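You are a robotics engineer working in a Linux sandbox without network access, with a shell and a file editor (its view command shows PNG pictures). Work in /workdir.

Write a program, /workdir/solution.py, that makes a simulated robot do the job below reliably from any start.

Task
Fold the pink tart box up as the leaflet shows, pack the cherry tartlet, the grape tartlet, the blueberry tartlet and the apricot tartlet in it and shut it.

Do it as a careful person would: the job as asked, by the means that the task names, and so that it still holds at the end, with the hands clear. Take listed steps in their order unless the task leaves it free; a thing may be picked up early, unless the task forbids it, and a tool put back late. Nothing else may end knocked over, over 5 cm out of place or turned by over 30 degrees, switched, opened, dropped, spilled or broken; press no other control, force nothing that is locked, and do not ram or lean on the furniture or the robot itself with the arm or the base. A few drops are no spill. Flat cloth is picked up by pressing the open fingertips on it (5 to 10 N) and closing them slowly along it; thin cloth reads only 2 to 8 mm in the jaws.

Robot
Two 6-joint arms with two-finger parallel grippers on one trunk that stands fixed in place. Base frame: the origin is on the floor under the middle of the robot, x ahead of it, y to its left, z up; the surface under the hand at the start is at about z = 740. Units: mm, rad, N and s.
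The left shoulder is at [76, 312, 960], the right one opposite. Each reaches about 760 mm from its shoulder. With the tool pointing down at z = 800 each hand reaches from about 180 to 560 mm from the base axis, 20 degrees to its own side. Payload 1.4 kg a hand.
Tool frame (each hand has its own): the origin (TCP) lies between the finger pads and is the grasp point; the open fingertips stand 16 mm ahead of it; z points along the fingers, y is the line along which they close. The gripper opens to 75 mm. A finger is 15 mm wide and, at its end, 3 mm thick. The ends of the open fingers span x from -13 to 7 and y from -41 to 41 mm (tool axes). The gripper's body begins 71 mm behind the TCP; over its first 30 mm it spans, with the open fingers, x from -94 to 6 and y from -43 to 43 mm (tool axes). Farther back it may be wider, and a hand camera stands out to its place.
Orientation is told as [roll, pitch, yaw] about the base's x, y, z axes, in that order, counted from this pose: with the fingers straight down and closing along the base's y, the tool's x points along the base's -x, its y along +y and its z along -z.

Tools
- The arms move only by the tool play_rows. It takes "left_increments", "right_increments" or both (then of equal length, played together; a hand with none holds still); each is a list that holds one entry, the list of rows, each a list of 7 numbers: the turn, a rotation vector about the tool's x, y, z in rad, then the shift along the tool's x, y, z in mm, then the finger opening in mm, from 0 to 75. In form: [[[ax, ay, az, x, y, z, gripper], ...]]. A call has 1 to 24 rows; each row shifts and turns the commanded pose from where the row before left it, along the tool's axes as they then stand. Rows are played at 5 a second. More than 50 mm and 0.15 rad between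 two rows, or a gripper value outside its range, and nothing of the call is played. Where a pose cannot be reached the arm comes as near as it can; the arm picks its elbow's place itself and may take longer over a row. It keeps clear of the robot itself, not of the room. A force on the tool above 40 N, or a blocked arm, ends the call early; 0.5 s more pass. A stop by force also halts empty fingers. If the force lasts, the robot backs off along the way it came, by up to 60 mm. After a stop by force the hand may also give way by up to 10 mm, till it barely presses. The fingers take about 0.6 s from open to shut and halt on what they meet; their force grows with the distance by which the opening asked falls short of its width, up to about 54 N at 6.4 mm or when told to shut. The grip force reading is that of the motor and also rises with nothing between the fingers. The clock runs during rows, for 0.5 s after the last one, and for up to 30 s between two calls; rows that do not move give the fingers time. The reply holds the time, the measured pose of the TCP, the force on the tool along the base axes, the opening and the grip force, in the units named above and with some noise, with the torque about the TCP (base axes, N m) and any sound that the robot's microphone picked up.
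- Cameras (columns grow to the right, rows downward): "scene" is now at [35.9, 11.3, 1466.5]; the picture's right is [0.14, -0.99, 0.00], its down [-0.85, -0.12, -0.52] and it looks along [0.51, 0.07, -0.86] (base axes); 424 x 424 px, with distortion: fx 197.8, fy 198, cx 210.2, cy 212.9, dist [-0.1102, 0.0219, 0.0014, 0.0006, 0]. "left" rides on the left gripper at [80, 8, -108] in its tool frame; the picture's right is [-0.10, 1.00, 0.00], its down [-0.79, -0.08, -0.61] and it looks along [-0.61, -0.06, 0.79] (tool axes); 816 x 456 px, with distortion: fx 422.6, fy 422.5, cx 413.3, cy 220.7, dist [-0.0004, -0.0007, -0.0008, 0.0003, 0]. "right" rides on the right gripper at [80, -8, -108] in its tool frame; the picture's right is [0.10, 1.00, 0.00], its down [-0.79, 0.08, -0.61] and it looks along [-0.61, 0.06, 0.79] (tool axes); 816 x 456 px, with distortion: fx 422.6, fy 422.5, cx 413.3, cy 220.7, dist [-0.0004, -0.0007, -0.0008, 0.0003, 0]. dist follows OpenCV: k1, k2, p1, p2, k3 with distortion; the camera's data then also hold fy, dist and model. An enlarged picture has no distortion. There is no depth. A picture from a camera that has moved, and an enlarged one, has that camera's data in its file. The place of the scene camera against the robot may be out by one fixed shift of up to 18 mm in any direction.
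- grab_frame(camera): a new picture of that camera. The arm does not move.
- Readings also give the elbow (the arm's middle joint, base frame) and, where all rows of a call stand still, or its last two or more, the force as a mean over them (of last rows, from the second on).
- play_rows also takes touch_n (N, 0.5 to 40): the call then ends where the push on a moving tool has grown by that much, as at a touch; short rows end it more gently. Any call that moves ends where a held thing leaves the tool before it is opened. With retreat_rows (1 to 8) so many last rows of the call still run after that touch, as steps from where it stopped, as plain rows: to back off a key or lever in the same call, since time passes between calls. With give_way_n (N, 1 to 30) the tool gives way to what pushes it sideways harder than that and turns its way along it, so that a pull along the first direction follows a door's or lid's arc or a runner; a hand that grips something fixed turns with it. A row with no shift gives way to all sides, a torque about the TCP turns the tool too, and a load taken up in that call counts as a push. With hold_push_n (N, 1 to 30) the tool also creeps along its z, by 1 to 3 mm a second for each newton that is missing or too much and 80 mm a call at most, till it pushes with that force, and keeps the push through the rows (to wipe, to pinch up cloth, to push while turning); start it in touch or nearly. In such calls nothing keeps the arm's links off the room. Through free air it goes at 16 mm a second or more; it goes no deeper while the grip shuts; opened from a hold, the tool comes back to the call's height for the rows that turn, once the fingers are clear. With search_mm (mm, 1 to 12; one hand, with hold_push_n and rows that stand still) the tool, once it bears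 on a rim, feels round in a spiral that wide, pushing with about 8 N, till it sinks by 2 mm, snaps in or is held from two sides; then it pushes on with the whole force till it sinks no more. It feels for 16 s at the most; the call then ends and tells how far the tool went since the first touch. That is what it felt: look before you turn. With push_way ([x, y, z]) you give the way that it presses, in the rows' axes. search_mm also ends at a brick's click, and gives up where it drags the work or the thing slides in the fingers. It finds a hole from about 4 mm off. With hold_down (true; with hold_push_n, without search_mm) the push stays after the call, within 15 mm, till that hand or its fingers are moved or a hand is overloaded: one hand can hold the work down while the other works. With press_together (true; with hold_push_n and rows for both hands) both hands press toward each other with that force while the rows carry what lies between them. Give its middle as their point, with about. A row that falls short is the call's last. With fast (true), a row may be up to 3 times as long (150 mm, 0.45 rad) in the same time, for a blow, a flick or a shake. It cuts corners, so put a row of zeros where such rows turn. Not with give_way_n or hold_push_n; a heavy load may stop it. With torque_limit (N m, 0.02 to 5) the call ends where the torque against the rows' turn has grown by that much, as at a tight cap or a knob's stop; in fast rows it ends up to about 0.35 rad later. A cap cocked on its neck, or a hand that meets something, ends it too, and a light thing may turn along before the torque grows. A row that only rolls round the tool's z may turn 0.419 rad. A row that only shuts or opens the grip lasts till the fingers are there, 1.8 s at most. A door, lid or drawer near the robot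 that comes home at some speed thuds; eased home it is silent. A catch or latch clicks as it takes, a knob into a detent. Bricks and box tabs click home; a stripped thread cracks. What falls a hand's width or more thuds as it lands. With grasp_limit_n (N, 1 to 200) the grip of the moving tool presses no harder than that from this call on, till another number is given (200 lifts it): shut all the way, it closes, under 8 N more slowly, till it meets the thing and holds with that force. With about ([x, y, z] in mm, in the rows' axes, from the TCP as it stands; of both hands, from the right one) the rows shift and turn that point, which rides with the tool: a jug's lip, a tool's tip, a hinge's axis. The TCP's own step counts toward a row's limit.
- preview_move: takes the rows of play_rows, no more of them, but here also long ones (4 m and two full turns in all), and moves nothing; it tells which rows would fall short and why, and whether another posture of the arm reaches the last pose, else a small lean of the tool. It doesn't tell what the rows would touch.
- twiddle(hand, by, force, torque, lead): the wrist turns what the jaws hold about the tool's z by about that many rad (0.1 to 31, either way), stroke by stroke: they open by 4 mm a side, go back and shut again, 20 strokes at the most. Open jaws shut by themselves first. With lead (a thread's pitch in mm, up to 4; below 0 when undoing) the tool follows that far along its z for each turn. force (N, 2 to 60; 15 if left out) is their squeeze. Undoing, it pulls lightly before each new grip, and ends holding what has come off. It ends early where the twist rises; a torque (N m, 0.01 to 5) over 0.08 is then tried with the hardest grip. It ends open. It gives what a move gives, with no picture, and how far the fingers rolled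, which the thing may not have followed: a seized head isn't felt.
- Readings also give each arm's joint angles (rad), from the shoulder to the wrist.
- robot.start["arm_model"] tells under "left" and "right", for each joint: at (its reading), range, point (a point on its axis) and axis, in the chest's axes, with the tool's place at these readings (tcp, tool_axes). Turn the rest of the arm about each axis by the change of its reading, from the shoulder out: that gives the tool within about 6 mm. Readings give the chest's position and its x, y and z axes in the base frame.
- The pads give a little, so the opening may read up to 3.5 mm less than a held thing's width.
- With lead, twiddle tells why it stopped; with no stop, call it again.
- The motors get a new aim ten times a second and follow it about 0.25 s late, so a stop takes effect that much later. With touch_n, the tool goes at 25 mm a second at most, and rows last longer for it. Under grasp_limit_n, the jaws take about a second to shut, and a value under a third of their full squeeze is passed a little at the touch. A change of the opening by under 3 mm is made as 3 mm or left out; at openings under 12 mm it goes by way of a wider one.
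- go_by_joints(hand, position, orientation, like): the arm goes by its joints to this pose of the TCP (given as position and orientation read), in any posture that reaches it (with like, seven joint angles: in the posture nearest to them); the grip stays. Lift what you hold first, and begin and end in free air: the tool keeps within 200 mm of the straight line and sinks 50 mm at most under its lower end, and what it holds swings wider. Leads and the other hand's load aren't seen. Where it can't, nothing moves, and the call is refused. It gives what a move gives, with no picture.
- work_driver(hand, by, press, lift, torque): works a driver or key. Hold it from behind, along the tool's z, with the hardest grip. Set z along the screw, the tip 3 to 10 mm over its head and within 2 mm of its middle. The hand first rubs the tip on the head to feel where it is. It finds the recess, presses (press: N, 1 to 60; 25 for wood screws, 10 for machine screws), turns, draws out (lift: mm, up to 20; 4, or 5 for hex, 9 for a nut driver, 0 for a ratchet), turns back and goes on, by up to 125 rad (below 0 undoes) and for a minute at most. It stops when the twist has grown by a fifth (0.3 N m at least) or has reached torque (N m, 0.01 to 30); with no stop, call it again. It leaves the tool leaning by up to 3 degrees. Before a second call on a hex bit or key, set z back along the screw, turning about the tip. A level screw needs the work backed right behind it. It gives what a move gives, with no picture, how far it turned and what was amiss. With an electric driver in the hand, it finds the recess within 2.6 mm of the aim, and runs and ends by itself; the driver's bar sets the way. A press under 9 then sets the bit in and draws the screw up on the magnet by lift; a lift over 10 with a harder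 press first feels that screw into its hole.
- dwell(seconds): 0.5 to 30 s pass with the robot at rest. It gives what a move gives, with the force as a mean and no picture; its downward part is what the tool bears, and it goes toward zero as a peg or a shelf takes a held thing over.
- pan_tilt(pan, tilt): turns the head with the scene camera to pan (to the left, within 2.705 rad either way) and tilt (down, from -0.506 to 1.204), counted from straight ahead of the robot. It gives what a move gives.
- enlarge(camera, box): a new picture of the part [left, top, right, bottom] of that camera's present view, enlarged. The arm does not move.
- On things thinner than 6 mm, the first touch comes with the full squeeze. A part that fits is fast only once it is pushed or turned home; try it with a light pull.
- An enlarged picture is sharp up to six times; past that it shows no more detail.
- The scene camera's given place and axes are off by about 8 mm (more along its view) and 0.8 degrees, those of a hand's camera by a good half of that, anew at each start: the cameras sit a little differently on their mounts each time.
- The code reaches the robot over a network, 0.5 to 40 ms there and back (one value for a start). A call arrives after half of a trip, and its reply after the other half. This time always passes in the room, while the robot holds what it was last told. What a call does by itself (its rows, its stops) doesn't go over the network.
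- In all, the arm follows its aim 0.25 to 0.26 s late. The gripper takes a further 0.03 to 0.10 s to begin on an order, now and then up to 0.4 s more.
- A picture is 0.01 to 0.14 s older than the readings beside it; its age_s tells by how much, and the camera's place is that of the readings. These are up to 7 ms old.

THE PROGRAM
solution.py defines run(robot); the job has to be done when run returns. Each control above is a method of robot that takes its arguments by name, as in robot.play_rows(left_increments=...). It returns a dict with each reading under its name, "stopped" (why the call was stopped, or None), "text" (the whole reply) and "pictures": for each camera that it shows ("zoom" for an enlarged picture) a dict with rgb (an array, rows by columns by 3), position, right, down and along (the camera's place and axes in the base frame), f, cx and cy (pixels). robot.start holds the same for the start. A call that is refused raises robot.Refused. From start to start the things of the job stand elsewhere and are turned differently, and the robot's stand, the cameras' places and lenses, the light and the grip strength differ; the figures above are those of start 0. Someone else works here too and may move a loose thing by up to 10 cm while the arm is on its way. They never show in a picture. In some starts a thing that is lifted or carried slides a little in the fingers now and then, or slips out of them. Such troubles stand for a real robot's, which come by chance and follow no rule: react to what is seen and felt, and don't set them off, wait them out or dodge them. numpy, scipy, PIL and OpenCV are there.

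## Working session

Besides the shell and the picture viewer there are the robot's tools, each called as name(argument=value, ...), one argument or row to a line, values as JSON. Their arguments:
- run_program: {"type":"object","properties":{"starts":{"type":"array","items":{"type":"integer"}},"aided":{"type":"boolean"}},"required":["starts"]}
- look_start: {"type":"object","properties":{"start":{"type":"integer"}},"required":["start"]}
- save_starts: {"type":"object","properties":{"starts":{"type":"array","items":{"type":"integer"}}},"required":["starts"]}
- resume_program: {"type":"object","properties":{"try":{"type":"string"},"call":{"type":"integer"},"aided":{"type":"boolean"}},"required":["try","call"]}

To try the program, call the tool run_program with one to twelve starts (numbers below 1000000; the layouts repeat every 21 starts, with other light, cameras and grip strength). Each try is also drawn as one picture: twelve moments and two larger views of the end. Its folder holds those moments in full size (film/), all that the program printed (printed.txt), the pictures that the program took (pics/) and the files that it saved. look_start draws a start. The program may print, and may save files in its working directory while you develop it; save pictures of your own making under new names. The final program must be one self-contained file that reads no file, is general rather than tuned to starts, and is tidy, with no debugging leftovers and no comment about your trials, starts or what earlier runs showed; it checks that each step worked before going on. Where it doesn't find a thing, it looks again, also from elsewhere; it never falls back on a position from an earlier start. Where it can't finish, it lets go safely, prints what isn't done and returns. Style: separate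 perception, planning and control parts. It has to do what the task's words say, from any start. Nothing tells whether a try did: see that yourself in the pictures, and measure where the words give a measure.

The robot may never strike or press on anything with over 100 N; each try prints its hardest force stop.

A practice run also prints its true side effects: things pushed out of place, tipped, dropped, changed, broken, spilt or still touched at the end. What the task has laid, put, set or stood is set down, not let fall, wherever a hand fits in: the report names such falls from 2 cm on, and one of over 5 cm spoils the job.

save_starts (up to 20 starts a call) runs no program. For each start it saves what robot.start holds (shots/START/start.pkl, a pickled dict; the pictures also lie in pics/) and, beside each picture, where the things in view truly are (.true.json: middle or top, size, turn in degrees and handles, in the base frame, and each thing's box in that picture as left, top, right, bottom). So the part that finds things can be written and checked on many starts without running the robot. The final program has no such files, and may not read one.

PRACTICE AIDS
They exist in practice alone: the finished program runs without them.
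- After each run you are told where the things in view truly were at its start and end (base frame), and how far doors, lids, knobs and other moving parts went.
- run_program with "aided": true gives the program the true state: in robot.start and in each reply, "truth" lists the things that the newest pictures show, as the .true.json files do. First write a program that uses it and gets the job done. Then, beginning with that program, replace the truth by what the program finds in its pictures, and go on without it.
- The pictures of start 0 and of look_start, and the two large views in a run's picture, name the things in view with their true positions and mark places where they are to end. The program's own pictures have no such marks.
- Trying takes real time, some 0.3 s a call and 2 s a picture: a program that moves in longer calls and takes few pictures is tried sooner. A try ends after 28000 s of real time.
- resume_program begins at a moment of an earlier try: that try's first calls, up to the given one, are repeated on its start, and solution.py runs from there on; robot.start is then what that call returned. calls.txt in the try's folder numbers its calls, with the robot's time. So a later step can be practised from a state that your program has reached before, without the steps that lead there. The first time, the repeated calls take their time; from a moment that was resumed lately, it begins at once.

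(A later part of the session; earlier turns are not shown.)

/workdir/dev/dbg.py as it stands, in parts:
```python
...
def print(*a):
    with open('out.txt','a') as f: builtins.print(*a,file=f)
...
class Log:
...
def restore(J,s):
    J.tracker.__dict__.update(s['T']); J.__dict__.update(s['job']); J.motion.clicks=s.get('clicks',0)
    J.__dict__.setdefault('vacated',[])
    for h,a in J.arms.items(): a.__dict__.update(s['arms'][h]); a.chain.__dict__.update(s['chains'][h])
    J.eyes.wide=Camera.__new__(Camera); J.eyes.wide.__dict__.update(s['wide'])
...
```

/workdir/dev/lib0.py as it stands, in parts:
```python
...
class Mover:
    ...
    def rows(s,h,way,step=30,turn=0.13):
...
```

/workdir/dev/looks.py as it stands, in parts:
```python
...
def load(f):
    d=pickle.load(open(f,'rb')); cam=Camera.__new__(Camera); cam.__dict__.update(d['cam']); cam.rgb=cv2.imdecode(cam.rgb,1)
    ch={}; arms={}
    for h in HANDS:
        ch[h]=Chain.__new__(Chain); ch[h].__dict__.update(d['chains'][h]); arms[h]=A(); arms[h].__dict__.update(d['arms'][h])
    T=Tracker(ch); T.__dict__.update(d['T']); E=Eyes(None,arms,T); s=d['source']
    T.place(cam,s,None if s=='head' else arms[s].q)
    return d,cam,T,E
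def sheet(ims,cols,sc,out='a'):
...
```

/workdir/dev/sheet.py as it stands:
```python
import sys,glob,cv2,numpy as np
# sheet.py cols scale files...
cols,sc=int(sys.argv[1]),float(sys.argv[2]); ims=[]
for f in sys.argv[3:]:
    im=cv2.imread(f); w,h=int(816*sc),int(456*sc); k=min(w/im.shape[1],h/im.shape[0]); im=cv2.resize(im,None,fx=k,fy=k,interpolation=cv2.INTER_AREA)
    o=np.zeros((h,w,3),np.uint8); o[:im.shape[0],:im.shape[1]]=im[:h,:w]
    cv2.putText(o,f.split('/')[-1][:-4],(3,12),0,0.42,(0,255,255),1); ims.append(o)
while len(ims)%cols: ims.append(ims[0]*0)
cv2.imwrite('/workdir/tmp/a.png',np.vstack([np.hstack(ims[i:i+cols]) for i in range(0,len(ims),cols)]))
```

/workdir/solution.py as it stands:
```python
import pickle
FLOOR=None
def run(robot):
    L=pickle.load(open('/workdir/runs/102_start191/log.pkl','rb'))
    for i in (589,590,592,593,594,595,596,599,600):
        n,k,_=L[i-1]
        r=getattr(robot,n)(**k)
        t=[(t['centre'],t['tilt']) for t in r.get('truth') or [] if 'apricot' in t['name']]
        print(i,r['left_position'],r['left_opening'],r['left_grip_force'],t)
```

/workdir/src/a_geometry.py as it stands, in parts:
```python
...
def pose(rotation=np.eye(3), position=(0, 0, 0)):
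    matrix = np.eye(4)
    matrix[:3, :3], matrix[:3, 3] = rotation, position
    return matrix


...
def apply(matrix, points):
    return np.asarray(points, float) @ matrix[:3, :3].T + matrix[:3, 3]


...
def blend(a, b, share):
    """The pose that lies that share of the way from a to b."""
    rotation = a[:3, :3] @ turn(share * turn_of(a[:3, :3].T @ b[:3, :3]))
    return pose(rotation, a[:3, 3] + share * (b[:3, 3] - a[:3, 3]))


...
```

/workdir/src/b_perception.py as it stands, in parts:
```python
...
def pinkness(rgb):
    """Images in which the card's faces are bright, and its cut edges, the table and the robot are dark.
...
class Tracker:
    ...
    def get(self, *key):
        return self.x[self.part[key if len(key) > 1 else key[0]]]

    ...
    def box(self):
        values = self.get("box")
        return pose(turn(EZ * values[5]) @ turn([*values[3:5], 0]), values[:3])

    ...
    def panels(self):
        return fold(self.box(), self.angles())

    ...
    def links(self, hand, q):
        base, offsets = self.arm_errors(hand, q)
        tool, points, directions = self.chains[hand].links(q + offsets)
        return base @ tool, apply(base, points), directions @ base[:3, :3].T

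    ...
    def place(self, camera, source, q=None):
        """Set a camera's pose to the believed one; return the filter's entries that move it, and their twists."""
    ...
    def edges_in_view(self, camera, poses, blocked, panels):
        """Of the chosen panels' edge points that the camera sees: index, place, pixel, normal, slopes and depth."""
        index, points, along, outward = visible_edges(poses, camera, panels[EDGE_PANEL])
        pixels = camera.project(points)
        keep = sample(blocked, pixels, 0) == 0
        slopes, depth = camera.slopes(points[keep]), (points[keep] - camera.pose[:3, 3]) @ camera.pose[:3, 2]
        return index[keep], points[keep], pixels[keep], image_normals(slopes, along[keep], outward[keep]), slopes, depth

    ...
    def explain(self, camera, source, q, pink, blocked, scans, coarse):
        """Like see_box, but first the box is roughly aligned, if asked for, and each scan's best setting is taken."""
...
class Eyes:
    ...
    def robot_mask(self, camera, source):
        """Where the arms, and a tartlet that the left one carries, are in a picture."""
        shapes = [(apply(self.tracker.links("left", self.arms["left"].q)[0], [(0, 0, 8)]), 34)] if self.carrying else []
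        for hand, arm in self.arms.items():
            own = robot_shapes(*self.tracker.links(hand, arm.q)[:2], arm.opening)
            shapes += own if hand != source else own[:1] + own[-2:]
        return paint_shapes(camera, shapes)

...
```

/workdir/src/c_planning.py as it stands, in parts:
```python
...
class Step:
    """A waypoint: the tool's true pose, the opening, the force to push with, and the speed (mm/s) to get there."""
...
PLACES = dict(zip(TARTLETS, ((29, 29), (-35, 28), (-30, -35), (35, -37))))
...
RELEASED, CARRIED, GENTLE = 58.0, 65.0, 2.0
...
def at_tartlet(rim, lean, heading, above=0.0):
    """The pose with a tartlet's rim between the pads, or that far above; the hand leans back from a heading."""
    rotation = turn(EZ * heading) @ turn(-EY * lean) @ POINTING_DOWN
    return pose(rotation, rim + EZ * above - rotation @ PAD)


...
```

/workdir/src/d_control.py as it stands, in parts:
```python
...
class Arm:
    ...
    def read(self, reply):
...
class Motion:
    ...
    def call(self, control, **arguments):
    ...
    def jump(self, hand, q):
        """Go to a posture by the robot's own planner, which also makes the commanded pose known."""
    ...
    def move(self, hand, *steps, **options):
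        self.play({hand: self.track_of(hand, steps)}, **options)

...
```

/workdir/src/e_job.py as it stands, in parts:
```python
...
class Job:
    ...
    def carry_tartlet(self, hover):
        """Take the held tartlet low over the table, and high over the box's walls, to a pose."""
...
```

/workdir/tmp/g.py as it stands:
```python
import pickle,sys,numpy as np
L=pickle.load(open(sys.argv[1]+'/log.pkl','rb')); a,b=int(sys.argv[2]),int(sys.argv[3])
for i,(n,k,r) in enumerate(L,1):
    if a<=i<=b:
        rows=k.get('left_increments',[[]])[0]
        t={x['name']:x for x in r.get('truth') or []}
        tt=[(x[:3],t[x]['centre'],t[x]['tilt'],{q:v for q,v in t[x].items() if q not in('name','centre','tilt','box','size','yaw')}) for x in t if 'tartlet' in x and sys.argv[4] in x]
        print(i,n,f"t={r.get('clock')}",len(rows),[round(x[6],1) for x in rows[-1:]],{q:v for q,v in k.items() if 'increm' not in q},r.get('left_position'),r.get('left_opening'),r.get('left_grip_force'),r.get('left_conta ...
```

```bash
cd /workdir && grep -n -B6 -A14 "0.69 151c err(-14,23,0)" runs/*/out.txt | cut -d: -f2- | sed 's/^runs\///' | cut -c1-150; grep -n -B4 -A6 "0.79 54c err(0,14" runs/*/out.txt | sed 's/^runs\///' | cut -c1-150; cat dev/looks.py
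```

```text
102_start190/out.txt-383-#526 lower_to l[81 371 45][86 443 45] e[-0 -1 -2] F[-0 -0 2] g72/0 | 
102_start190/out.txt-384-  tarts#529 l g[469 283 776]e[-9  0  5]
102_start190/out.txt-385-#530 lower_to l[81 373 20][85 444 20] e[-1 1 -2] F[-0 0 2] g72/0 | 
102_start190/out.txt-386-  held 47.3 2.8 [478.0, 285.0, 762.0] inbox[ 92. 408.  22.] tilt0
102_start190/out.txt-387-#535 carry_tartlet l[86 386 47][89 433 47] e[3 1 -3] F[-0 -0 -3] g47/2 | 
102_start190/out.txt-388-#536 carry_tartlet l[-52 9 70][-23 47 70] e[1 -3 -3] F[3 -5 1] g47/2 | 
389:  look#537 l 0.69 151c err(-14,23,0) 
102_start190/out.txt-390-#538 lower_to l[-55 13 24][-26 50 24] e[-2 1 -8] F[4 -6 -2] g47/3 | (384,-111,1)y-2 back=32 
102_start190/out.txt-391-  down [342.0, -68.0, 766.0] inbox[-43.48  41.51  26.  ] tilt1
102_start190/out.txt-392-#542 lower_to l[-51 10 16][-23 47 15] e[2 -2 7] F[-3 4 4] g48/3 | 
102_start190/out.txt-393-  down [346.0, -73.0, 753.0] inbox[-39.3   36.65  13.  ] tilt0
102_start190/out.txt-394-#546 set_down_tartlet l[-64 5 69][-19 66 69] e[1 2 -4] F[4 -4 -1] g75/0 | (384,-108,1)y-2 
102_start190/out.txt-395-  look#547 l 0.99 217c err(-6,-1,-0) 
102_start190/out.txt-396-  tarts#547 l g[338 -70 766]e[-8  1  4] c[404 -83 769]e[-12   3   7]
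102_start190/out.txt-397-  set [346.0, -71.0, 753.0] inbox[-39.27  35.65  13.  ] tilt0
102_start190/out.txt-398-  grasp blueberry [ 0.32 -0.3  -0.55]
102_start190/out.txt-399-#548 travel l[97 246 72][116 318 71] e[0 1 -5] F[6 -1 -1] g75/0 | lid=-2 
102_start190/out.txt-400-  tarts#549 l b[502 188 775]e[-9  0  4]
102_start190/out.txt-401-  grasp blueberry [ 0.32 -0.25 -0.55]
102_start190/out.txt-402-  tarts#552 l b[502 188 775]e[-9  0  4]
102_start190/out.txt-403-#553 lower_to l[105 265 45][120 335 44] e[1 -2 -0] F[-7 2 1] g72/0 | 
102_start196/out.txt-371-#505 lower_to l[-30 274 20][-4 344 20] e[-1 1 -0] F[0 1 2] g74/0 | 
102_start196/out.txt-372-  held 47.0 3.0 [369.0, 179.0, 762.0] inbox[ -8. 306.  22.] tilt0
102_start196/out.txt-373-#509 carry_tartlet l[-23 285 48][-7 329 48] e[1 -1 -2] F[0 -0 -2] g47/2 | 
102_start196/out.txt-374-#510 carry_tartlet l[5 28 75][51 34 75] e[-1 -1 2] F[-4 5 -1] g47/2 | 
102_start196/out.txt:375:  look#511 l 0.79 54c err(0,14,-0) 
102_start196/out.txt-376-#512 lower_to l[-0 33 22][46 39 21] e[-6 4 -11] F[7 -7 -1] g47/2 | 
102_start196/out.txt-377-  down [399.0, -84.0, 770.0] inbox[22. 43. 30.] tilt1
102_start196/out.txt-378-#515 lower_to l[7 27 15][54 33 15] e[2 -2 7] F[1 -1 3] g47/3 | 
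102_start196/out.txt-379-  down [402.0, -88.0, 753.0] inbox[25. 39. 13.] tilt0
102_start196/out.txt-380-#519 set_down_tartlet l[-10 39 73][64 49 73] e[0 -2 0] F[3 -2 -0] g75/0 | (376,-127,1)y0 
102_start196/out.txt-381-  look#520 l 1.00 84c err(4,4,0) 
"""offline access to the saved looks"""
import sys,runpy,pickle,glob,time,numpy as np,cv2,re
src=''.join(open(f).read() for f in sorted(glob.glob('/workdir/src/[a-z]_*.py')))
exec(compile(src,'src','exec'))
np.set_printoptions(precision=2,suppress=True,linewidth=200)
class A: pass
def load(f):
    d=pickle.load(open(f,'rb')); cam=Camera.__new__(Camera); cam.__dict__.update(d['cam']); cam.rgb=cv2.imdecode(cam.rgb,1)
    ch={}; arms={}
    for h in HANDS:
        ch[h]=Chain.__new__(Chain); ch[h].__dict__.update(d['chains'][h]); arms[h]=A(); arms[h].__dict__.update(d['arms'][h])
    T=Tracker(ch); T.__dict__.update(d['T']); E=Eyes(None,arms,T); s=d['source']
    T.place(cam,s,None if s=='head' else arms[s].q)
    return d,cam,T,E
def sheet(ims,cols,sc,out='a'):
    o=[]
    for t,im in ims:
        w,h=int(816*sc),int(456*sc); k=min(w/im.shape[1],h/im.shape[0]); im=cv2.resize(im,None,fx=k,fy=k,interpolation=cv2.INTER_AREA)
        p=np.zeros((h,w,3),np.uint8); p[:im.shape[0],:im.shape[1]]=(im if im.ndim==3 else im[...,None])[:h,:w]
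        cv2.putText(p,t,(3,12),0,0.42,(255,255,0),1); o.append(p)
    while len(o)%cols: o.append(o[0]*0)
    cv2.imwrite(f'/workdir/tmp/{out}.png',np.vstack([np.hstack(o[i:i+cols]) for i in range(0,len(o),cols)])[...,::-1])
```

```bash
cd /workdir && python3 dev/sheet.py 2 0.75 runs/102_start190/o0537_left.jpg runs/102_start196/o0511_left.jpg runs/092_start161/o0580_left.jpg runs/102_start191/o0562_left.jpg; sed -n '/^class Tracker/,/def links/p' src/b_perception.py;  sed -n '/def align(/,/def choose/p' src/b_perception.py
```

```text
class Tracker:
    """Kalman filter over the arms' and cameras' errors and the box's place and crease angles."""

    def __init__(self, chains):
        self.chains = chains
        spreads = {"head": [12] * 3 + [0.012] * 3, "box": [20, 20, 0.1, 0.0005, 0.0005, 0.05],
                   "creases": [0.002] * len(HINGES)}
        for hand in HANDS:
            spreads.update({(hand, "joints"): [0.03] * 6, (hand, "wobble"): WOBBLE,
                            (hand, "base"): [8, 8, 5, 0.015, 0.015, 0.002], (hand, "mount"): [4] * 3 + [0.007] * 3})
        ends = np.cumsum([len(spread) for spread in spreads.values()])
        self.part = {key: np.arange(end - len(spread), end) for (key, spread), end in zip(spreads.items(), ends)}
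        self.cov = np.diag(np.concatenate(list(spreads.values())) ** 2)
        self.x = np.zeros(len(self.cov))
        self.x[self.part["box"][2]] = TABLE
        self.seen_at = {hand: np.zeros(6) for hand in HANDS}

    def get(self, *key):
        return self.x[self.part[key if len(key) > 1 else key[0]]]

    # ---- what is believed ----

    def box(self):
        values = self.get("box")
        return pose(turn(EZ * values[5]) @ turn([*values[3:5], 0]), values[:3])

    def angles(self):
        return dict(zip(HINGES, self.get("creases")))

    def panels(self):
        return fold(self.box(), self.angles())

    def is_locked(self):
        """Whether the tabs hold the front wall: without them it springs back from upright."""
        return self.angles()["front"] > 1.35

    def arm_errors(self, hand, q):
        """The arm's true base pose, and what to add to its joint readings near posture q."""
        base = self.get(hand, "base")
        lasting = np.exp(-np.linalg.norm(q - self.seen_at[hand]) / WOBBLE_REACH)
        return (pose(position=base[:3]) @ turn_about(self.chains[hand].points[0], base[3:]),
                self.get(hand, "joints") + lasting * self.get(hand, "wobble"))

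    def links(self, hand, q):
    def align(self, camera, source, q, pink, blocked, panels):
        """Try many likely errors of the camera's place and the box's.

        That one is taken with which the edges of these panels best part the pink from the rest.
        """
        entries, twists = self.place(camera, source, q)
        _, points, _, outward = visible_edges(self.panels(), camera, panels[EDGE_PANEL])
        if len(points) < 10:
            return
        points, outward = (values[::len(values) // 100 + 1] for values in (points, outward))
        moving, doubt, index = np.zeros((len(self.x), 6)), self.cov.copy(), self.part["box"][[0, 1, 5]]
        moving[entries], moving[self.part["box"]] = -twists, rigid_twists(self.box()[:3, 3])
        doubt[index, index] += np.square([12, 12, 0.06])
        root, best = np.linalg.cholesky(moving.T @ doubt @ moving), np.zeros((1, 6))
        for spread, beside in ((1.2, 7), (0.45, 4), (0.15, 2.5)):
            draws = best[np.arange(len(DRAWS)) % len(best)] + spread * DRAWS
            tried = (draws @ root.T)[:, None]
            moved = points + tried[..., :3] + cross(tried[..., 3:], points)
            inner, outer = (camera.project(moved + way * outward) for way in (-beside, beside))
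            gains = np.clip((sample(pink, inner, 0) - sample(pink, outer, 0)) / 18, 0, 1) - 0.3
            gains = gains * camera.shows(inner) * (1 - sample(blocked, outer, 0))
            best = draws[np.argsort(0.4 * np.square(draws).sum(1) - gains.sum(1))[:12]]
        step = doubt @ moving @ np.linalg.solve(root.T, best[0])
        self.x = self.x + step
        self.disturb(3 + 0.3 * np.linalg.norm(step[index[:2]]), 0.02 + 0.3 * abs(step[index[2]]))

    def choose(self, camera, pink, blocked, candidates):
```

View /workdir/tmp/a.png

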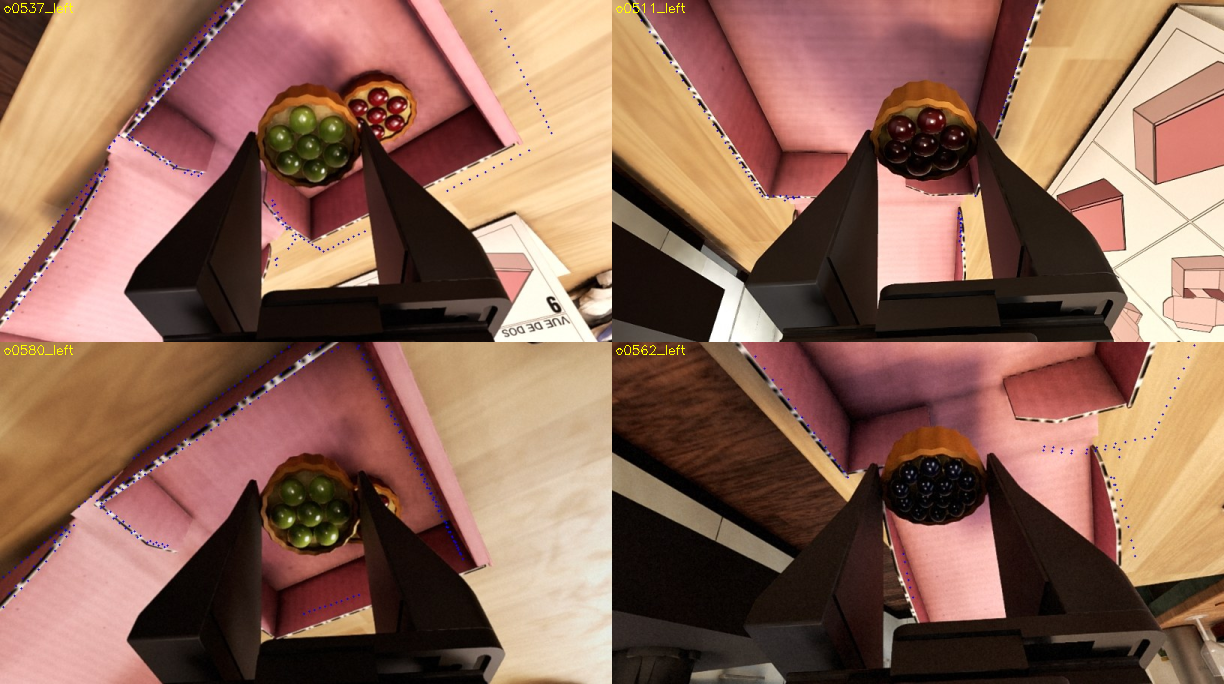

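```bash
cd /workdir && sed -n '/def see_box(/,/def align(/p' src/b_perception.py; grep -n "^WOBBLE\|^DRAWS" src/b_perception.py; cat > tmp/l3.py <<'X'
exec(open('dev/looks.py').read())
ims=[]
def ov(T,E,cam):
    im=np.ascontiguousarray(cam.rgb.copy()); T.place(cam,'left',E.arms['left'].q)
    for p in T.edges_in_view(cam,T.panels(),E.robot_mask(cam,'left'),np.ones(len(PANELS),bool))[2]: cv2.circle(im,tuple(np.round(p).astype(int)),2,(0,0,255),-1)
    return im
for f in sys.argv[1:]:
    d,cam,T,E=load('runs/'+f+'.pkl'); E.carrying=True
    ims.append((f,ov(T,E,cam)))
    rel=lambda:apply(np.linalg.inv(T.box())@T.links('left',E.arms['left'].q)[0],TIP)
    a=rel(); x,c=T.x.copy(),T.cov.copy(); q=E.arms['left'].q; bl=E.robot_mask(cam,'left')
    print(f,'prior',a,'box sd',np.sqrt(np.diag(c))[T.part['box']], 'age',d['cam'].get('age'))
    for coarse in (0,1):
        for pink in pinkness(cam.rgb):
            T.x,T.cov=x.copy(),c.copy(); print('  ',coarse,T.explain(cam,'left',q,pink,bl,(),coarse),rel()-a)
sheet(ims,2,0.7)
X
python3 tmp/l3.py 102_start190/look0537 102_start196/look0511 092_start161/look0580 102_start191/look0562
```

```text
    def see_box(self, camera, source, q, pink, blocked, ignore=()):
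        """Fit the box's edges in a picture.  Returns how many edge points fit, and how many are in view."""
        cap = np.ones(len(self.x))
        cap[self.part["creases"]] = np.minimum(0.08 / np.sqrt(np.diag(self.cov)[self.part["creases"]]), 1)
        doubt, wanted = self.cov * np.outer(cap, cap), ~moved_by(ignore)

        def measure(reach):
            entries, twists = self.place(camera, source, q)
            poses = self.panels()
            index, points, pixels, normals, slopes, depth = self.edges_in_view(camera, poses, blocked, wanted)
            jacobian = np.zeros((len(index), len(self.x)))
            if len(index) == 0:
                return jacobian, depth, depth, depth
            pull = np.einsum("ni,nij->nj", normals, slopes)
            lines = np.hstack([pull, cross(points, pull)])
            creases = np.array([hinge_twist(apply(poses[name], PANELS[name].pivot),
                                            poses[name][:3, :3] @ PANELS[name].axis) for name in HINGES])
            jacobian[:, entries] = -lines @ twists.T
            jacobian[:, self.part["box"]] = lines @ rigid_twists(poses["base"][:3, 3]).T
            jacobian[:, self.part["creases"]] = lines @ creases.T * MOVED_BY[EDGE_PANEL[index]]
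            spread = np.hypot(0.4, np.where(EDGE_IS_CREASE[index], 0.6, 0.25) * camera.focal[0] / depth)
            unsure = np.sqrt(np.einsum("ni,ij,nj->n", jacobian, doubt, jacobian))
            miss, drop = find_drops(pink, pixels, normals, np.minimum(3 * unsure + 3 * spread, reach + spread), blocked)
            found = drop > 6
            crowd = np.bincount(EDGE_ID[index], found)[EDGE_ID[index]]
            return jacobian, miss, spread, found / (1 + crowd / 4)

        fits = self.update(measure, (70, 45, 30, 20, 12, 7, 4, 2, 2))
        self.place(camera, source, q)
        return fits.sum(), len(fits)

    def explain(self, camera, source, q, pink, blocked, scans, coarse):
        """Like see_box, but first the box is roughly aligned, if asked for, and each scan's best setting is taken."""
        unknown = [crease for scan in scans for crease in scan[0]]
        if coarse:
            self.align(camera, source, q, pink, blocked, ~moved_by(unknown))
        if scans:
            doubt = self.cov.copy()
            self.see_box(camera, source, q, pink, blocked, unknown)
            self.cov = doubt
        for scan in scans:
            for crease, angle in self.choose(camera, pink, blocked, scan).items():
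                self.expect(crease, angle, 0.25)
        return self.see_box(camera, source, q, pink, blocked)


class Eyes:
    """Takes the pictures and keeps the tracker up to date with them."""

    def __init__(self, robot, arms, tracker):
        self.robot, self.arms, self.tracker = robot, arms, tracker
        self.wide, self.carrying = None, False

    def turn_head(self, point):
        self.robot.pan_tilt(pan=float(np.arctan2(point[1], point[0])), tilt=1.05)

    def find_box(self):
        """Look for the box all over the table.  Returns whether it was found."""
        self.wide, tracker = Camera(self.robot.grab_frame(camera="scene")["pictures"]["scene"]), self.tracker
        tracker.place(self.wide, "head")
        yaws = np.radians(np.arange(-180, 180, 4))
        place, score = find_box(self.wide, self.robot_mask(self.wide, "head"), (400, -150), tracker.angles(), yaws)
        if score > 0.45:
            tracker.reset(tracker.part["box"][[0, 1, 5]], place, [15, 15, 0.05])
        return score > 0.45

    def zoom(self, point, radius):
        """The head's enlarged view of what lies within a radius of a point."""
        half = max(36, radius * self.wide.focal[0] / ((point - self.wide.pose[:3, 3]) @ self.wide.pose[:3, 2]))
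        middle = np.clip(self.wide.project(point), half, len(self.wide.rgb) - 1 - half)
        box = [int(v) for v in (*(middle - half), *(middle + half))]
        camera = Camera(self.robot.enlarge(camera="scene", box=box)["pictures"]["zoom"])
        self.tracker.place(camera, "head")
        return camera

    def hand_view(self, hand):
        camera = Camera(self.robot.grab_frame(camera=hand)["pictures"][hand])
        self.tracker.arm_moved(hand, self.arms[hand].q)
        self.tracker.place(camera, hand, self.arms[hand].q)
        return camera

    def robot_mask(self, camera, source):
        """Where the arms, and a tartlet that the left one carries, are in a picture."""
        shapes = [(apply(self.tracker.links("left", self.arms["left"].q)[0], [(0, 0, 8)]), 34)] if self.carrying else []
        for hand, arm in self.arms.items():
            own = robot_shapes(*self.tracker.links(hand, arm.q)[:2], arm.opening)
            shapes += own if hand != source else own[:1] + own[-2:]
        return paint_shapes(camera, shapes)

    def fit(self, camera, source, scans=()):
        """Update the box from a picture.  Each scan lists the possible settings of creases whose angles are open.

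        Returns the share of the edges in view that fit; where that is too small, nothing is changed.
        """
        tracker, q = self.tracker, None if source == "head" else self.arms[source].q
        before, blocked, outcomes = (tracker.x, tracker.cov), self.robot_mask(camera, source), []
        for coarse in (False, True):
            for pink in pinkness(camera.rgb):
                tracker.x, tracker.cov = (values.copy() for values in before)
                fitting, seen = tracker.explain(camera, source, q, pink, blocked, scans, coarse)
                outcomes.append((2 * fitting - seen - 10 * coarse, fitting, seen, (tracker.x, tracker.cov)))
            _, fitting, seen, after = max(outcomes, key=lambda outcome: outcome[0])
            if fitting >= 0.88 * seen:
                break
        tracker.x, tracker.cov = after if fitting > 0.5 * seen + 4 else before
        tracker.place(camera, source, q)
        return fitting / seen if seen >= 25 else float(source != "head")

    def look(self, hand, scans=()):
        return self.fit(self.hand_view(hand), hand, scans)

    def look_from_head(self, along, radius, scans=()):
        """Look at what lies within a radius of a point on the box's long axis."""
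        return self.fit(self.zoom(apply(self.tracker.box(), (0, along, 20)), radius), "head", scans)

    def see_tartlets(self, source, middle, span, with_box=False):
        camera = self.zoom(middle, span) if source == "head" else self.hand_view(source)
        if with_box:
            self.fit(camera, source)
        return find_tartlets(camera, self.robot_mask(camera, source), middle, span)

    def check_mount(self, hand):
        """Like look, but first find how the camera sits.  Returns whether that was found."""
        camera = self.hand_view(hand)
        found = self.tracker.see_fingers(camera, hand, self.arms[hand].opening)
        self.tracker.place(camera, hand, self.arms[hand].q)
        self.fit(camera, hand)
        return found
343:WOBBLE = vec(0.0015, 0.0015, 0.002, 0.003, 0.003, 0.003)
344:WOBBLE_REACH = 0.8
345:DRAWS = np.random.default_rng(0).normal(size=(2400, 6))
102_start190/look0537 prior [-37.69  28.25  70.13] box sd [4.31 4.61 0.1  0.   0.   0.01] age None
   0 (np.int64(21), 225) [ 1.45 -0.23  0.96]
   1 (np.int64(151), 218) [  9.86 -25.43   2.45]
102_start196/look0511 prior [28.08 30.8  74.82] box sd [4.58 4.98 0.1  0.   0.   0.01] age None
   0 (np.int64(29), 70) [3.14 1.22 1.03]
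   0 (np.int64(32), 70) [ 1.85  0.46 -0.12]
   1 (np.int64(54), 68) [  7.43 -10.06   3.38]
   1 (np.int64(34), 68) [  8.33 -14.73   1.23]
092_start161/look0580 prior [-36.25  19.57  75.32] box sd [4.5  4.88 0.1  0.   0.   0.01] age None
   0 (np.int64(16), 198) [-2.21 -0.59 -0.15]
   1 (np.int64(157), 236) [-7.35 24.54  0.53]
102_start191/look0562 prior [-27.44 -38.27  73.63] box sd [4.48 4.81 0.1  0.   0.   0.01] age None
   0 (np.int64(21), 65) [ 1.46 -0.73  1.55]
   1 (np.int64(22), 67) [ 2.69 -0.53  1.59]
```

View /workdir/tmp/a.png

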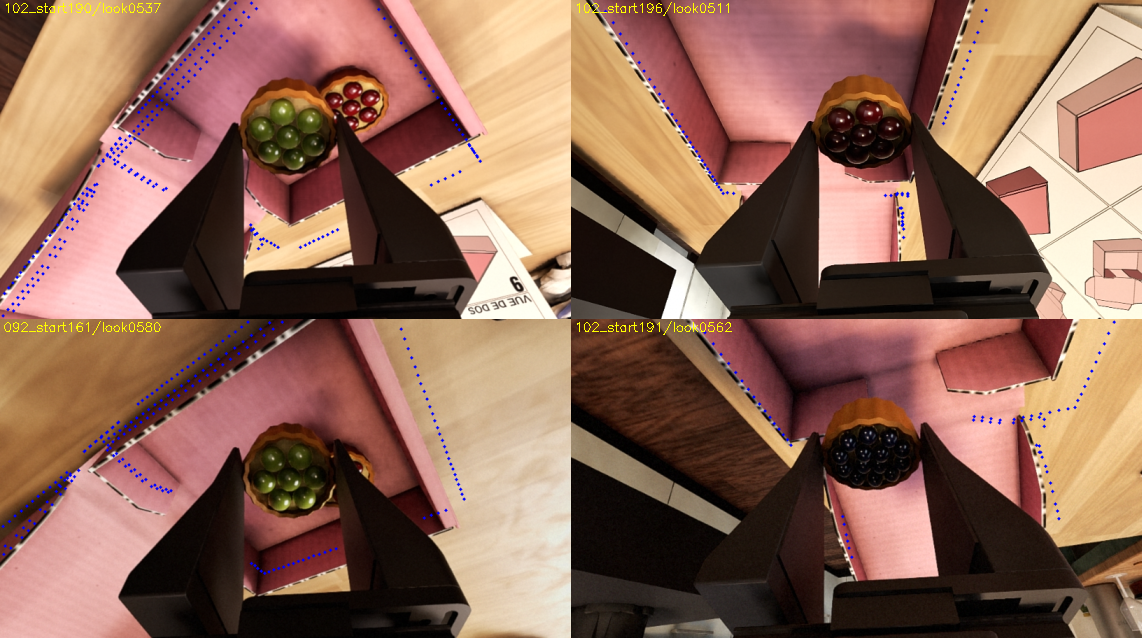

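```bash
cd /workdir && sed -n '/^class Camera/,/def project/p' src/b_perception.py; cat runs/102_start190/pics/$(ls runs/102_start190/pics | grep left.json | tail -9 | head -1); echo; cat > tmp/mv.py <<'X'
import json,glob,pickle,re,sys,numpy as np
from scipy.spatial.transform import Rotation as Ro
D=np.diag([-1.,1,-1]); rows=[]
for d in sys.argv[1:]:
    L=pickle.load(open(d+'/log.pkl','rb')); out=open(d+'/out.txt').read()
    grabs=[(i,k['camera']) for i,(n,k,r) in enumerate(L,1) if n=='grab_frame' and k['camera']!='scene']
    fs=[f for f in sorted(glob.glob(d+'/pics/*.json')) if re.search(r'/(\d+)_(left|right).json',f) and '/000_' not in f]
    if len(fs)!=len(grabs): print('count',d,len(fs),len(grabs)); continue
    for (i,h),f in zip(grabs,fs):
        j=json.load(open(f)); r=next(L[k][2] for k in range(i-2,-1,-1) if h+'_position' in L[k][2])
        R=Ro.from_euler('xyz',r[h+'_orientation']).as_matrix()@D
        p=(np.array(j['position'])-r[h+'_position'])@R; a=np.array(j['along'])@R
        m=re.search(rf'(?:#\d+ (\w+).*\n)?  look#{i} \w ([\d.]+) (\w+)',out)
        rows.append((d[-12:],h,i,p,a,j.get('age_s'),m and m.groups()))
big=[]
for d in set(r[:2] for r in rows):
    s=[r for r in rows if r[:2]==d]; p0=np.median([r[3] for r in s],0); a0=np.median([r[4] for r in s],0)
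    big+=[(np.linalg.norm(r[3]-p0),np.linalg.norm(r[4]-a0),*r[:3],*r[5:]) for r in s]
big.sort(key=lambda r:-r[0]); print(len(big),np.percentile([b[0] for b in big],[50,75,90,95,99]).round(2))
for b in big[:30]: print(f'{b[0]:.1f} {b[1]:.3f}',*b[2:])
X
python3 tmp/mv.py runs/102_* runs/092_start161
```

```text
class Camera:
    """A picture with its lens.  The pose's axes are right, down and along."""

    def __init__(self, picture):
        self.rgb = np.asarray(picture["rgb"])
        self.focal = vec(picture["f"], picture.get("fy") or picture["f"])
        self.centre = vec(picture["cx"], picture["cy"])
        dist = picture.get("dist")
        self.dist = np.zeros(5) if dist is None else vec(*dist)
        self.given = pose(axes(picture["along"], picture["right"]), picture["position"])
        self.pose = self.given

    def project(self, points):
{"position": [298.8, 238.5, 874.2], "right": [0.357, 0.9326, 0.0527], "down": [0.4196, -0.2105, 0.8829], "along": [0.8345, -0.2931, -0.4666], "f": 422.6, "cx": 413.3, "cy": 220.7, "fy": 422.5, "dist": [-0.0004, -0.0007, -0.0008, 0.0003, 0], "model": "radial", "age_s": 0.035}
937 [1.03 1.4  1.7  1.84 2.13]
2.6 0.003 092_start161 right 409 0.032 ('leave', '0.97', '62')
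2.5 0.004 092_start161 right 372 0.027 ('r', '1.00', '79')
2.3 0.006 102_start189 left 29 0.084 ('l', '0.98', '166')
2.3 0.003 092_start161 right 126 0.03 ('hold', '0.93', '112')
2.2 0.003 102_start191 right 88 0.042 ('leave', '1.00', '85')
2.2 0.002 102_start195 right 399 0.037 ('r', '1.00', '57')
2.2 0.002 102_start195 right 443 0.047 ('leave', '1.00', '75')
2.2 0.006 102_start191 left 514 0.029 ('carry_tartlet', '0.42', '27c')
2.1 0.003 092_start161 right 400 0.035 ('leave', '1.00', '97')
2.1 0.002 102_start191 right 102 0.053 ('leave', '1.00', '90')
2.1 0.001 102_start198 right 124 0.026 ('leave', '0.98', '93')
2.1 0.002 092_start161 right 379 0.029 ('leave', '1.00', '81')
2.1 0.002 092_start161 right 312 0.04 ('hold', '0.99', '139')
2.1 0.002 102_start190 right 12 0.015 ('r', '1.00', '78')
2.1 0.001 102_start198 right 45 0.031 ('hold', '1.00', '149')
2.1 0.001 102_start191 right 408 0.041 ('leave', '0.99', '85')
2.1 0.002 102_start198 left 523 0.046 ('set_down_tartlet', '0.94', '80')
2.1 0.003 092_start161 right 15 0.016 ('r', '0.92', '109')
2.1 0.000 102_start198 right 96 0.042 ('leave', '1.00', '93')
2.1 0.002 102_start191 right 81 0.045 ('leave', '0.99', '134')
2.1 0.002 092_start161 right 393 0.019 ('leave', '1.00', '64')
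2.0 0.002 102_start192 right 457 0.043 ('hold', '0.98', '162')
2.0 0.003 102_start191 right 12 0.022 ('r', '1.00', '80')
2.0 0.002 102_start195 right 436 0.024 ('leave', '1.00', '73')
2.0 0.002 102_start190 right 81 0.019 ('leave', '0.99', '103')
2.0 0.001 102_start190 right 83 0.035 ('r', '1.00', '95')
2.0 0.001 102_start195 right 450 0.024 ('leave', '1.00', '56')
2.0 0.002 102_start192 right 95 0.056 ('leave', '1.00', '84')
2.0 0.003 102_start192 right 51 0.024 ('leave', '0.99', '106')
2.0 0.001 102_start198 right 82 0.032 ('leave', '0.99', '143')
```

```bash
cd /workdir && cat > tmp/mv2.py <<'X'
import json,glob,pickle,re,sys,numpy as np
for d in sys.argv[1:]:
    L=pickle.load(open(d+'/log.pkl','rb')); out=open(d+'/out.txt').read()
    grabs=[i for i,(n,k,r) in enumerate(L,1) if n=='grab_frame' and k['camera']!='scene']
    fs=[f for f in sorted(glob.glob(d+'/pics/*.json')) if re.search(r'/(\d+)_(left|right).json',f) and '/000_' not in f]
    if len(fs)!=len(grabs): continue
    for m in re.finditer(r'#\d+ carry_tartlet.*?( e\[.*?\] F\[.*?\]).*\n  look#(\d+) l ([\d.]+) (\w+)',out):
        i=int(m.group(2)); j=json.load(open(fs[grabs.index(i)])); n,k,r=L[i]
        if float(m.group(3))<0.9 or 'c' in m.group(4): print(d[-3:],i,m.group(3),m.group(4),'age',j['age_s'],m.group(1),len(L[i-2][1]['left_increments'][0]),L[i-2][2]['left_position'],n=='pan_tilt' and (r['left_position'],round(r['clock']-L[i-2][2]['clock'],1)))
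X
python3 tmp/mv2.py runs/102_* runs/092_*; python3 - <<'X'
import pickle,numpy as np
np.set_printoptions(precision=2,suppress=True,linewidth=200)
L=pickle.load(open('/workdir/runs/102_start190/log.pkl','rb')); print(np.array(L[535][1]['left_increments'][0])[-9:])
X
```

```text
190 537 0.69 151c age 0.031  e[1 -3 -3] F[3 -5 1] 22 [355.2, -94.0, 828.2] False
191 514 0.42 27c age 0.029  e[1 -3 -4] F[3 -3 -0] 19 [409.6, -91.4, 824.4] ([406.8, -88.5, 819.9], 1.4)
191 562 0.32 21c age 0.045  e[2 -5 1] F[-2 5 0] 19 [350.5, -156.5, 828.0] ([348.0, -152.9, 824.5], 1.4)
191 591 0.99 74c age 0.047  e[3 -1 4] F[-6 9 -0] 21 [409.1, -153.7, 828.2] False
194 526 0.58 44c age 0.045  e[5 -7 4] F[3 -1 1] 16 [422.4, -95.2, 833.1] False
194 550 0.89 202 age 0.025  e[3 -2 2] F[-4 6 -1] 15 [353.1, -90.6, 831.2] False
196 511 0.79 54c age 0.046  e[-1 -1 2] F[-4 5 -1] 16 [407.9, -87.8, 828.5] False
197 537 0.12 9c age 0.019  e[7 -9 3] F[-3 4 0] 19 [424.7, -120.0, 836.1] ([418.2, -112.9, 831.9], 1.3)
200 606 0.79 48c age 0.125  e[-0 -6 3] F[-4 6 0] 23 [416.4, -162.4, 831.2] False
158 601 0.99 94c age 0.123  e[3 -9 2] F[2 -1 2] 22 [353.7, -102.0, 832.3] False
160 559 0.89 62c age 0.095  e[-7 -5 3] F[-6 8 -1] 23 [392.2, -175.9, 834.8] False
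161 580 0.67 157c age 0.044  e[4 -11 1] F[-3 6 -1] 17 [344.4, -119.0, 833.6] False
161 663 0.95 75c age 0.024  e[3 -5 2] F[-5 7 -0] 18 [411.4, -181.3, 842.3] False
182 593 0.97 69c age 0.087  e[3 -6 3] F[-5 7 0] 17 [404.8, -176.4, 841.6] False
186 505 0.26 18c age 0.097  e[-1 -2 -3] F[-2 2 -1] 23 [410.4, -80.6, 822.9] ([409.2, -79.3, 821.6], 1.2)
186 536 0.77 167c age 0.071  e[1 -5 1] F[-5 7 -0] 22 [346.6, -87.2, 829.8] False
186 559 0.97 69c age 0.065  e[2 -5 5] F[-4 7 -1] 3 [357.7, -149.8, 827.5] False
188 518 0.96 72c age 0.045  e[-2 -1 -1] F[-6 7 -1] 12 [409.2, -118.1, 837.4] False
188 580 0.52 37c age 0.044  e[5 -5 2] F[-5 8 -2] 14 [351.0, -186.1, 843.9] ([347.2, -180.7, 841.0], 1.2)
t20 497 0.25 19c age 0.024  e[1 -2 -3] F[-6 8 -1] 12 [411.1, -120.1, 834.6] ([409.8, -118.6, 837.8], 1.3)
t20 542 0.97 70c age 0.045  e[2 -3 -3] F[-5 7 -1] 15 [344.9, -185.3, 837.7] False
t20 565 0.01 1c age 0.036  e[5 -5 5] F[1 -0 1] 18 [410.9, -185.4, 849.1] ([406.8, -180.1, 842.0], 1.4)
[[  0.    -0.01   0.02  -4.14 -13.11  -8.34   0.  ]
 [  0.    -0.     0.02  -1.6  -15.72  -0.38   0.  ]
 [  0.    -0.     0.02  -1.91 -15.64  -0.38   0.  ]
 [ -0.     0.     0.02  -2.19 -15.53  -0.39   0.  ]
 [ -0.     0.     0.02  -2.39 -15.39  -0.42   0.  ]
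 [ -0.     0.     0.02  -2.45 -15.19  -0.47   0.  ]
 [ -0.     0.01   0.03  -2.1  -14.83  -0.61   0.  ]
 [ -0.01   0.02   0.03   0.22 -13.78  -1.17   0.  ]
 [  0.01  -0.05   0.02 -16.02 -18.75   1.37   0.  ]]
```

```bash
cd /workdir && python3 tmp/g.py runs/102_start190 535 541 grape | cut -c1-170; python3 tmp/g.py runs/092_start161 578 582 grape | cut -c1-170;  python3 tmp/g.py runs/092_start20 563 570 apricot | cut -c1-170; grep -E "\([0-9]+,-[0-9]+,[0-9]\)y" runs/102_start190/out.txt | tail -n +1 | awk -F'|' '/#49[0-9]|#5[0-4][0-9]/{print substr($1,1,22),$2}'
```

```text
535 play_rows t=913.1 3 [0.0] {} [476.3, 286.1, 801.1] 47.3 2.3 [-0.4, -0.2, -2.7] None [('gra', [479.0, 285.0, 785.0], 0, {'foot_top_z': [775.0, 795.0]})]
536 play_rows t=918.2 22 [0.0] {} [355.2, -94.0, 828.2] 47.3 2.2 [3.1, -4.8, 0.8] None [('gra', [362.0, -110.0, 822.0], 3, {'foot_top_z': [810.0, 833.0]})]
537 grab_frame t=None 0 [] {'camera': 'left'} None None None None None [('gra', [360.0, -107.0, 817.0], 2, {'foot_top_z': [806.0, 828.0]})]
538 play_rows t=920.3 5 [0.0] {} [344.7, -64.1, 781.0] 47.3 2.6 [4.5, -5.9, -1.5] None [('gra', [336.0, -63.0, 756.0], 2, {'foot_top_z': [744.0, 767.0]})]
539 play_rows t=921.1 1 [0.0] {} [350.3, -66.5, 792.8] 47.3 1.9 [0.0, 0.2, -1.8] None [('gra', [347.0, -72.0, 773.0], 1, {'foot_top_z': [763.0, 784.0]})]
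540 play_rows t=921.9 1 [0.0] {} [346.2, -61.8, 790.1] 47.3 2.3 [-1.1, 0.3, 1.4] None [('gra', [343.0, -68.0, 771.0], 1, {'foot_top_z': [760.0, 781.0]})]
541 play_rows t=922.6 1 [0.0] {} [344.7, -62.3, 785.1] 47.3 2.1 [0.1, -1.1, 1.2] None [('gra', [342.0, -68.0, 766.0], 1, {'foot_top_z': [756.0, 776.0]})]
578 play_rows t=976.4 3 [0.0] {} [287.7, 199.5, 804.8] 46.2 3.2 [0.0, 0.2, -1.3] None [('gra', [296.0, 201.0, 791.0], 1, {'foot_top_z': [780.0, 802.0]})]
579 play_rows t=980.3 17 [0.0] {} [344.4, -119.0, 833.6] 46.2 2.6 [-2.8, 5.6, -0.7] None [('gra', [355.0, -98.0, 807.0], 1, {'foot_top_z': [796.0, 818.0]})]
580 grab_frame t=None 0 [] {'camera': 'left'} None None None None None [('gra', [354.0, -97.0, 806.0], 1, {'foot_top_z': [796.0, 817.0]})]
581 play_rows t=981.4 1 [0.0] {} [339.6, -112.4, 830.4] 46.2 3.6 [-2.2, 4.7, -0.8] None [('gra', [355.0, -98.0, 814.0], 1, {'foot_top_z': [804.0, 825.0]})]
582 play_rows t=982.1 1 [0.0] {} [339.5, -112.4, 830.4] 46.2 3.3 [-3.1, 4.6, -0.9] None [('gra', [354.0, -98.0, 814.0], 1, {'foot_top_z': [804.0, 825.0]})]
563 play_rows t=926.2 3 [0.0] {} [328.8, 121.9, 815.0] 47.3 3.1 [-0.3, -1.2, -3.4] None [('apr', [336.0, 131.0, 794.0], 1, {'foot_top_z': [783.0, 804.0]})]
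564 play_rows t=930.5 18 [0.0] {} [410.9, -185.4, 849.1] 47.3 3.1 [1.4, -0.4, 0.9] None [('apr', [415.0, -152.0, 798.0], 3, {'foot_top_z': [786.0, 810.0]})]
565 grab_frame t=None 0 [] {'camera': 'left'} None None None None None [('apr', [415.0, -152.0, 798.0], 3, {'foot_top_z': [786.0, 810.0]})]
566 pan_tilt t=931.9 0 [] {'pan': -0.09966865249116202, 'tilt': 1.05} [406.8, -180.1, 842.0] 47.3 3.1 [-4.7, 7.1, -0.7] None [('apr', [420.0, -159.0, 815.0], 1, {'foot_to
567 grab_frame t=None 0 [] {'camera': 'scene'} None None None None None [('apr', [420.0, -159.0, 815.0], 1, {'foot_top_z': [805.0, 826.0]})]
568 enlarge t=None 0 [] {'camera': 'scene', 'box': [175, 146, 319, 291]} None None None None None [('apr', [420.0, -159.0, 815.0], 1, {'foot_top_z': [805.0, 826.0]})]
569 enlarge t=None 0 [] {'camera': 'scene', 'box': [185, 155, 310, 281]} None None None None None [('apr', [420.0, -159.0, 815.0], 1, {'foot_top_z': [805.0, 826.0]})]
570 play_rows t=934.0 1 [0.0] {} [406.9, -180.5, 842.0] 47.3 2.9 [0.3, 0.2, 0.4] None [('apr', [420.0, -159.0, 815.0], 1, {'foot_top_z': [805.0, 826.0]})]
#493 leave_side r[-85   (387,-123,2)y0 
#495 leave_side r[-62   (386,-123,1)y0 
#538 lower_to l[-55 13  (384,-111,1)y-2 back=32 
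#546 set_down_tartlet   (384,-108,1)y-2 
```

```bash
cd /workdir && grep -n "class Step" -A12 src/c_planning.py && cp dev/e.py bak/e_force.py && cat > dev/x.py <<'X'
def run(robot):
    np.set_printoptions(precision=1,suppress=True,linewidth=200)
    R=Log(robot); J=Job(R); J.R=R; s=pickle.load(open('/workdir/runs/102_start191/look0591.pkl','rb')); restore(J,s); M=J.motion
    L=pickle.load(open('/workdir/runs/102_start191/log.pkl','rb')); n,k,_=L[588]; M.call(n,**k); M.arms['left'].grip=0
    M.jump('left',M.arms['left'].q+0); home=M.aim('left'); home[2,3]+=15
    tart=lambda:vec(*R.truth['apricot tartlet']['centre'])
    for name in ('old','ease','slow'):
      for kind,lean,heading in (('cherry',0.24,-1.44),('grape',0.08,-0.5),('blueberry',0.32,-1.76),('apricot',0.48,-0.77)):
        lifted=at_tartlet(vec(330,204,830),lean,heading+0.3); M.move('left',Step(lifted,speed=80)); M.call('dwell',seconds=1)
        hover=at_tartlet(apply(J.tracker.box(),(*PLACES[kind],CARD+TART_HEIGHT)),lean,heading,CARRIED+12)
        way=np.linalg.norm((hover-lifted)[:2,3])
        risen = pose(position=EZ * 4) @ blend(hover, pose(lifted[:3, :3], (*lifted[:2, 3], hover[2, 3])), min(130 / way, 1))
        end=dict(old=[Step(hover,speed=80)],ease=[Step(blend(risen,hover,0.6),speed=80),Step(blend(risen,hover,0.87),speed=55),Step(hover,speed=28)],slow=[Step(hover,speed=50)])[name]
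        try: M.move('left',Step(risen,speed=110),*end)
        except Failed as e: print(name,kind,e); continue
        P=[tart()]
        for _ in range(4): M.call('dwell',seconds=0.5); P.append(tart())
        print(name,kind,M.arms['left'].q.round(2),*(p-P[-1] for p in P[:-1]),M.arms['left'].opening)
X
cat src/[a-z]_*.py dev/dbg.py dev/x.py > solution.py
```

```text
12:class Step:
13-    """A waypoint: the tool's true pose, the opening, the force to push with, and the speed (mm/s) to get there."""
14-
15-    def __init__(self, tool, opening=None, push=(0, 0, 0), speed=100.0, rows=1, point=TIP, twist=(0, 0, 0)):
16-        self.tool, self.opening, self.speed, self.rows, self.point = tool, opening, speed, rows, point
17-        self.push = np.r_[push, twist + cross(tool[:3, :3] @ (point - TIP), vec(*push)) / 1000]
18-
19-
20-def pointing(frame, place, z, x, point=TIP):
21-    """The pose that has a point of the tool at a place, with the tool's axes as given, all in a frame."""
22-    rotation = axes(z, x)
23-    return frame @ pose(rotation, np.asarray(place, float) - rotation @ point)
24-
```

resume_program(
  try="102_start191",
  call=588,
  aided=true,
)

```text
start 191: the program ran to its end; ended at 1158 s after 86 calls; force stops 0; side effects: apricot tartlet is still touched; picture: runs/104_start191/film.png
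truly, at the start (base frame, mm): pink tart box middle [460.0, -191.0, 742.0], turned 180.0 degrees; cherry tartlet middle [446.0, 250.0, 762.0], turned 151.0 degrees; pink tart box inside top [460.0, -193.0, 743.0], turned 180.0 degrees; grape tartlet middle [370.0, 292.0, 762.0], turned 174.0 degrees; blueberry tartlet middle [398.0, 163.0, 762.0], turned -163.0 degrees; apricot tartlet middle [323.0, 204.0, 762.0], turned -140.0 degrees; pink tart box right front ear middle [354.0, -79.0, 741.0], turned to 0.0 degrees (shut 90.0, open 0.0); pink tart box right side middle [354.0, -191.0, 742.0], turned to -0.0 degrees (shut 90.0, open 0.0); pink tart box front wall middle [460.0, -80.0, 741.0], turned to 0.0 degrees (shut 90.0, open 0.0); pink tart box wall top middle [460.0, -52.0, 741.0], turned to -0.0 degrees (shut 90.0, open 0.0); pink tart box inner wall middle [460.0, -25.0, 741.0], turned to -0.0 degrees (shut 90.0, open 0.0); pink tart box right back ear middle [354.0, -302.0, 742.0], turned to -0.0 degrees (shut 90.0, open 0.0); pastry board middle [384.0, 227.0, 746.0], turned 151.0 degrees; pink tart box back wall middle [460.0, -303.0, 742.0], turned to -0.0 degrees (shut 90.0, open 0.0); pink tart box left front ear middle [566.0, -79.0, 741.0], turned to 0.0 degrees (shut 90.0, open 0.0); pink tart box left side middle [566.0, -192.0, 742.0], turned to -0.0 degrees (shut 90.0, open 0.0)
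truly, at the end (base frame, mm): pink tart box middle [375.0, -104.0, 741.0], turned -179.0 degrees; cherry tartlet middle [401.0, -79.0, 753.0], turned 80.0 degrees; pink tart box inside top [375.0, -106.0, 743.0], turned -179.0 degrees; grape tartlet middle [345.0, -83.0, 753.0], turned 151.0 degrees; blueberry tartlet middle [339.0, -146.0, 753.0], turned 120.0 degrees; apricot tartlet middle [411.0, -162.0, 820.0], turned -145.0 degrees; pink tart box left back ear middle [431.0, -185.0, 766.0], turned to 90.8 degrees (shut 90.0, open 0.0); pink tart box left side middle [456.0, -102.0, 766.0], turned to 89.6 degrees (shut 90.0, open 0.0); pink tart box back wall middle [377.0, -211.0, 755.0], turned to 32.6 degrees (shut 90.0, open 0.0); pink tart box right back ear middle [323.0, -190.0, 766.0], turned to 85.8 degrees (shut 90.0, open 0.0); pink tart box right side middle [293.0, -106.0, 766.0], turned to 90.1 degrees (shut 90.0, open 0.0); pink tart box wall top middle [373.0, -20.0, 790.0], turned to 91.8 degrees (shut 90.0, open 0.0); pink tart box left lid wing middle [456.0, -292.0, 829.0], turned to 90.3 degrees (shut 90.0, open 0.0); pink tart box lid middle [379.0, -301.0, 811.0], turned to -1.0 degrees (shut 90.0, open 0.0); pink tart box inner wall middle [373.0, -24.0, 766.0], turned to 87.4 degrees (shut 90.0, open 0.0); pink tart box front wall middle [372.0, -17.0, 766.0], turned to 89.4 degrees (shut 90.0, open 0.0)
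truly, parts that move: pink tart box right front ear turns from 90 (shut) to 0 (open) degrees: 0 at the start, 0 to 0 on the way, 0 at the end; pink tart box right side turns from 90 (shut) to 0 (open) degrees: -0 at the start, -0 to 90.1 on the way, 90.1 at the end; pink tart box front wall turns from 90 (shut) to 0 (open) degrees: 0 at the start, 0 to 89.4 on the way, 89.4 at the end; pink tart box wall top turns from 90 (shut) to 0 (open) degrees: -0 at the start, -0 to 91.8 on the way, 91.8 at the end; pink tart box inner wall turns from 90 (shut) to 0 (open) degrees: -0 at the start, -0 to 87.4 on the way, 87.4 at the end; pink tart box right back ear turns from 90 (shut) to 0 (open) degrees: -0 at the start, -0 to 86 on the way, 85.8 at the end; pink tart box back wall turns from 90 (shut) to 0 (open) degrees: -0 at the start, -0 to 33 on the way, 32.6 at the end; pink tart box left front ear turns from 90 (shut) to 0 (open) degrees: 0 at the start, 0 to 0 on the way, 0 at the end
```

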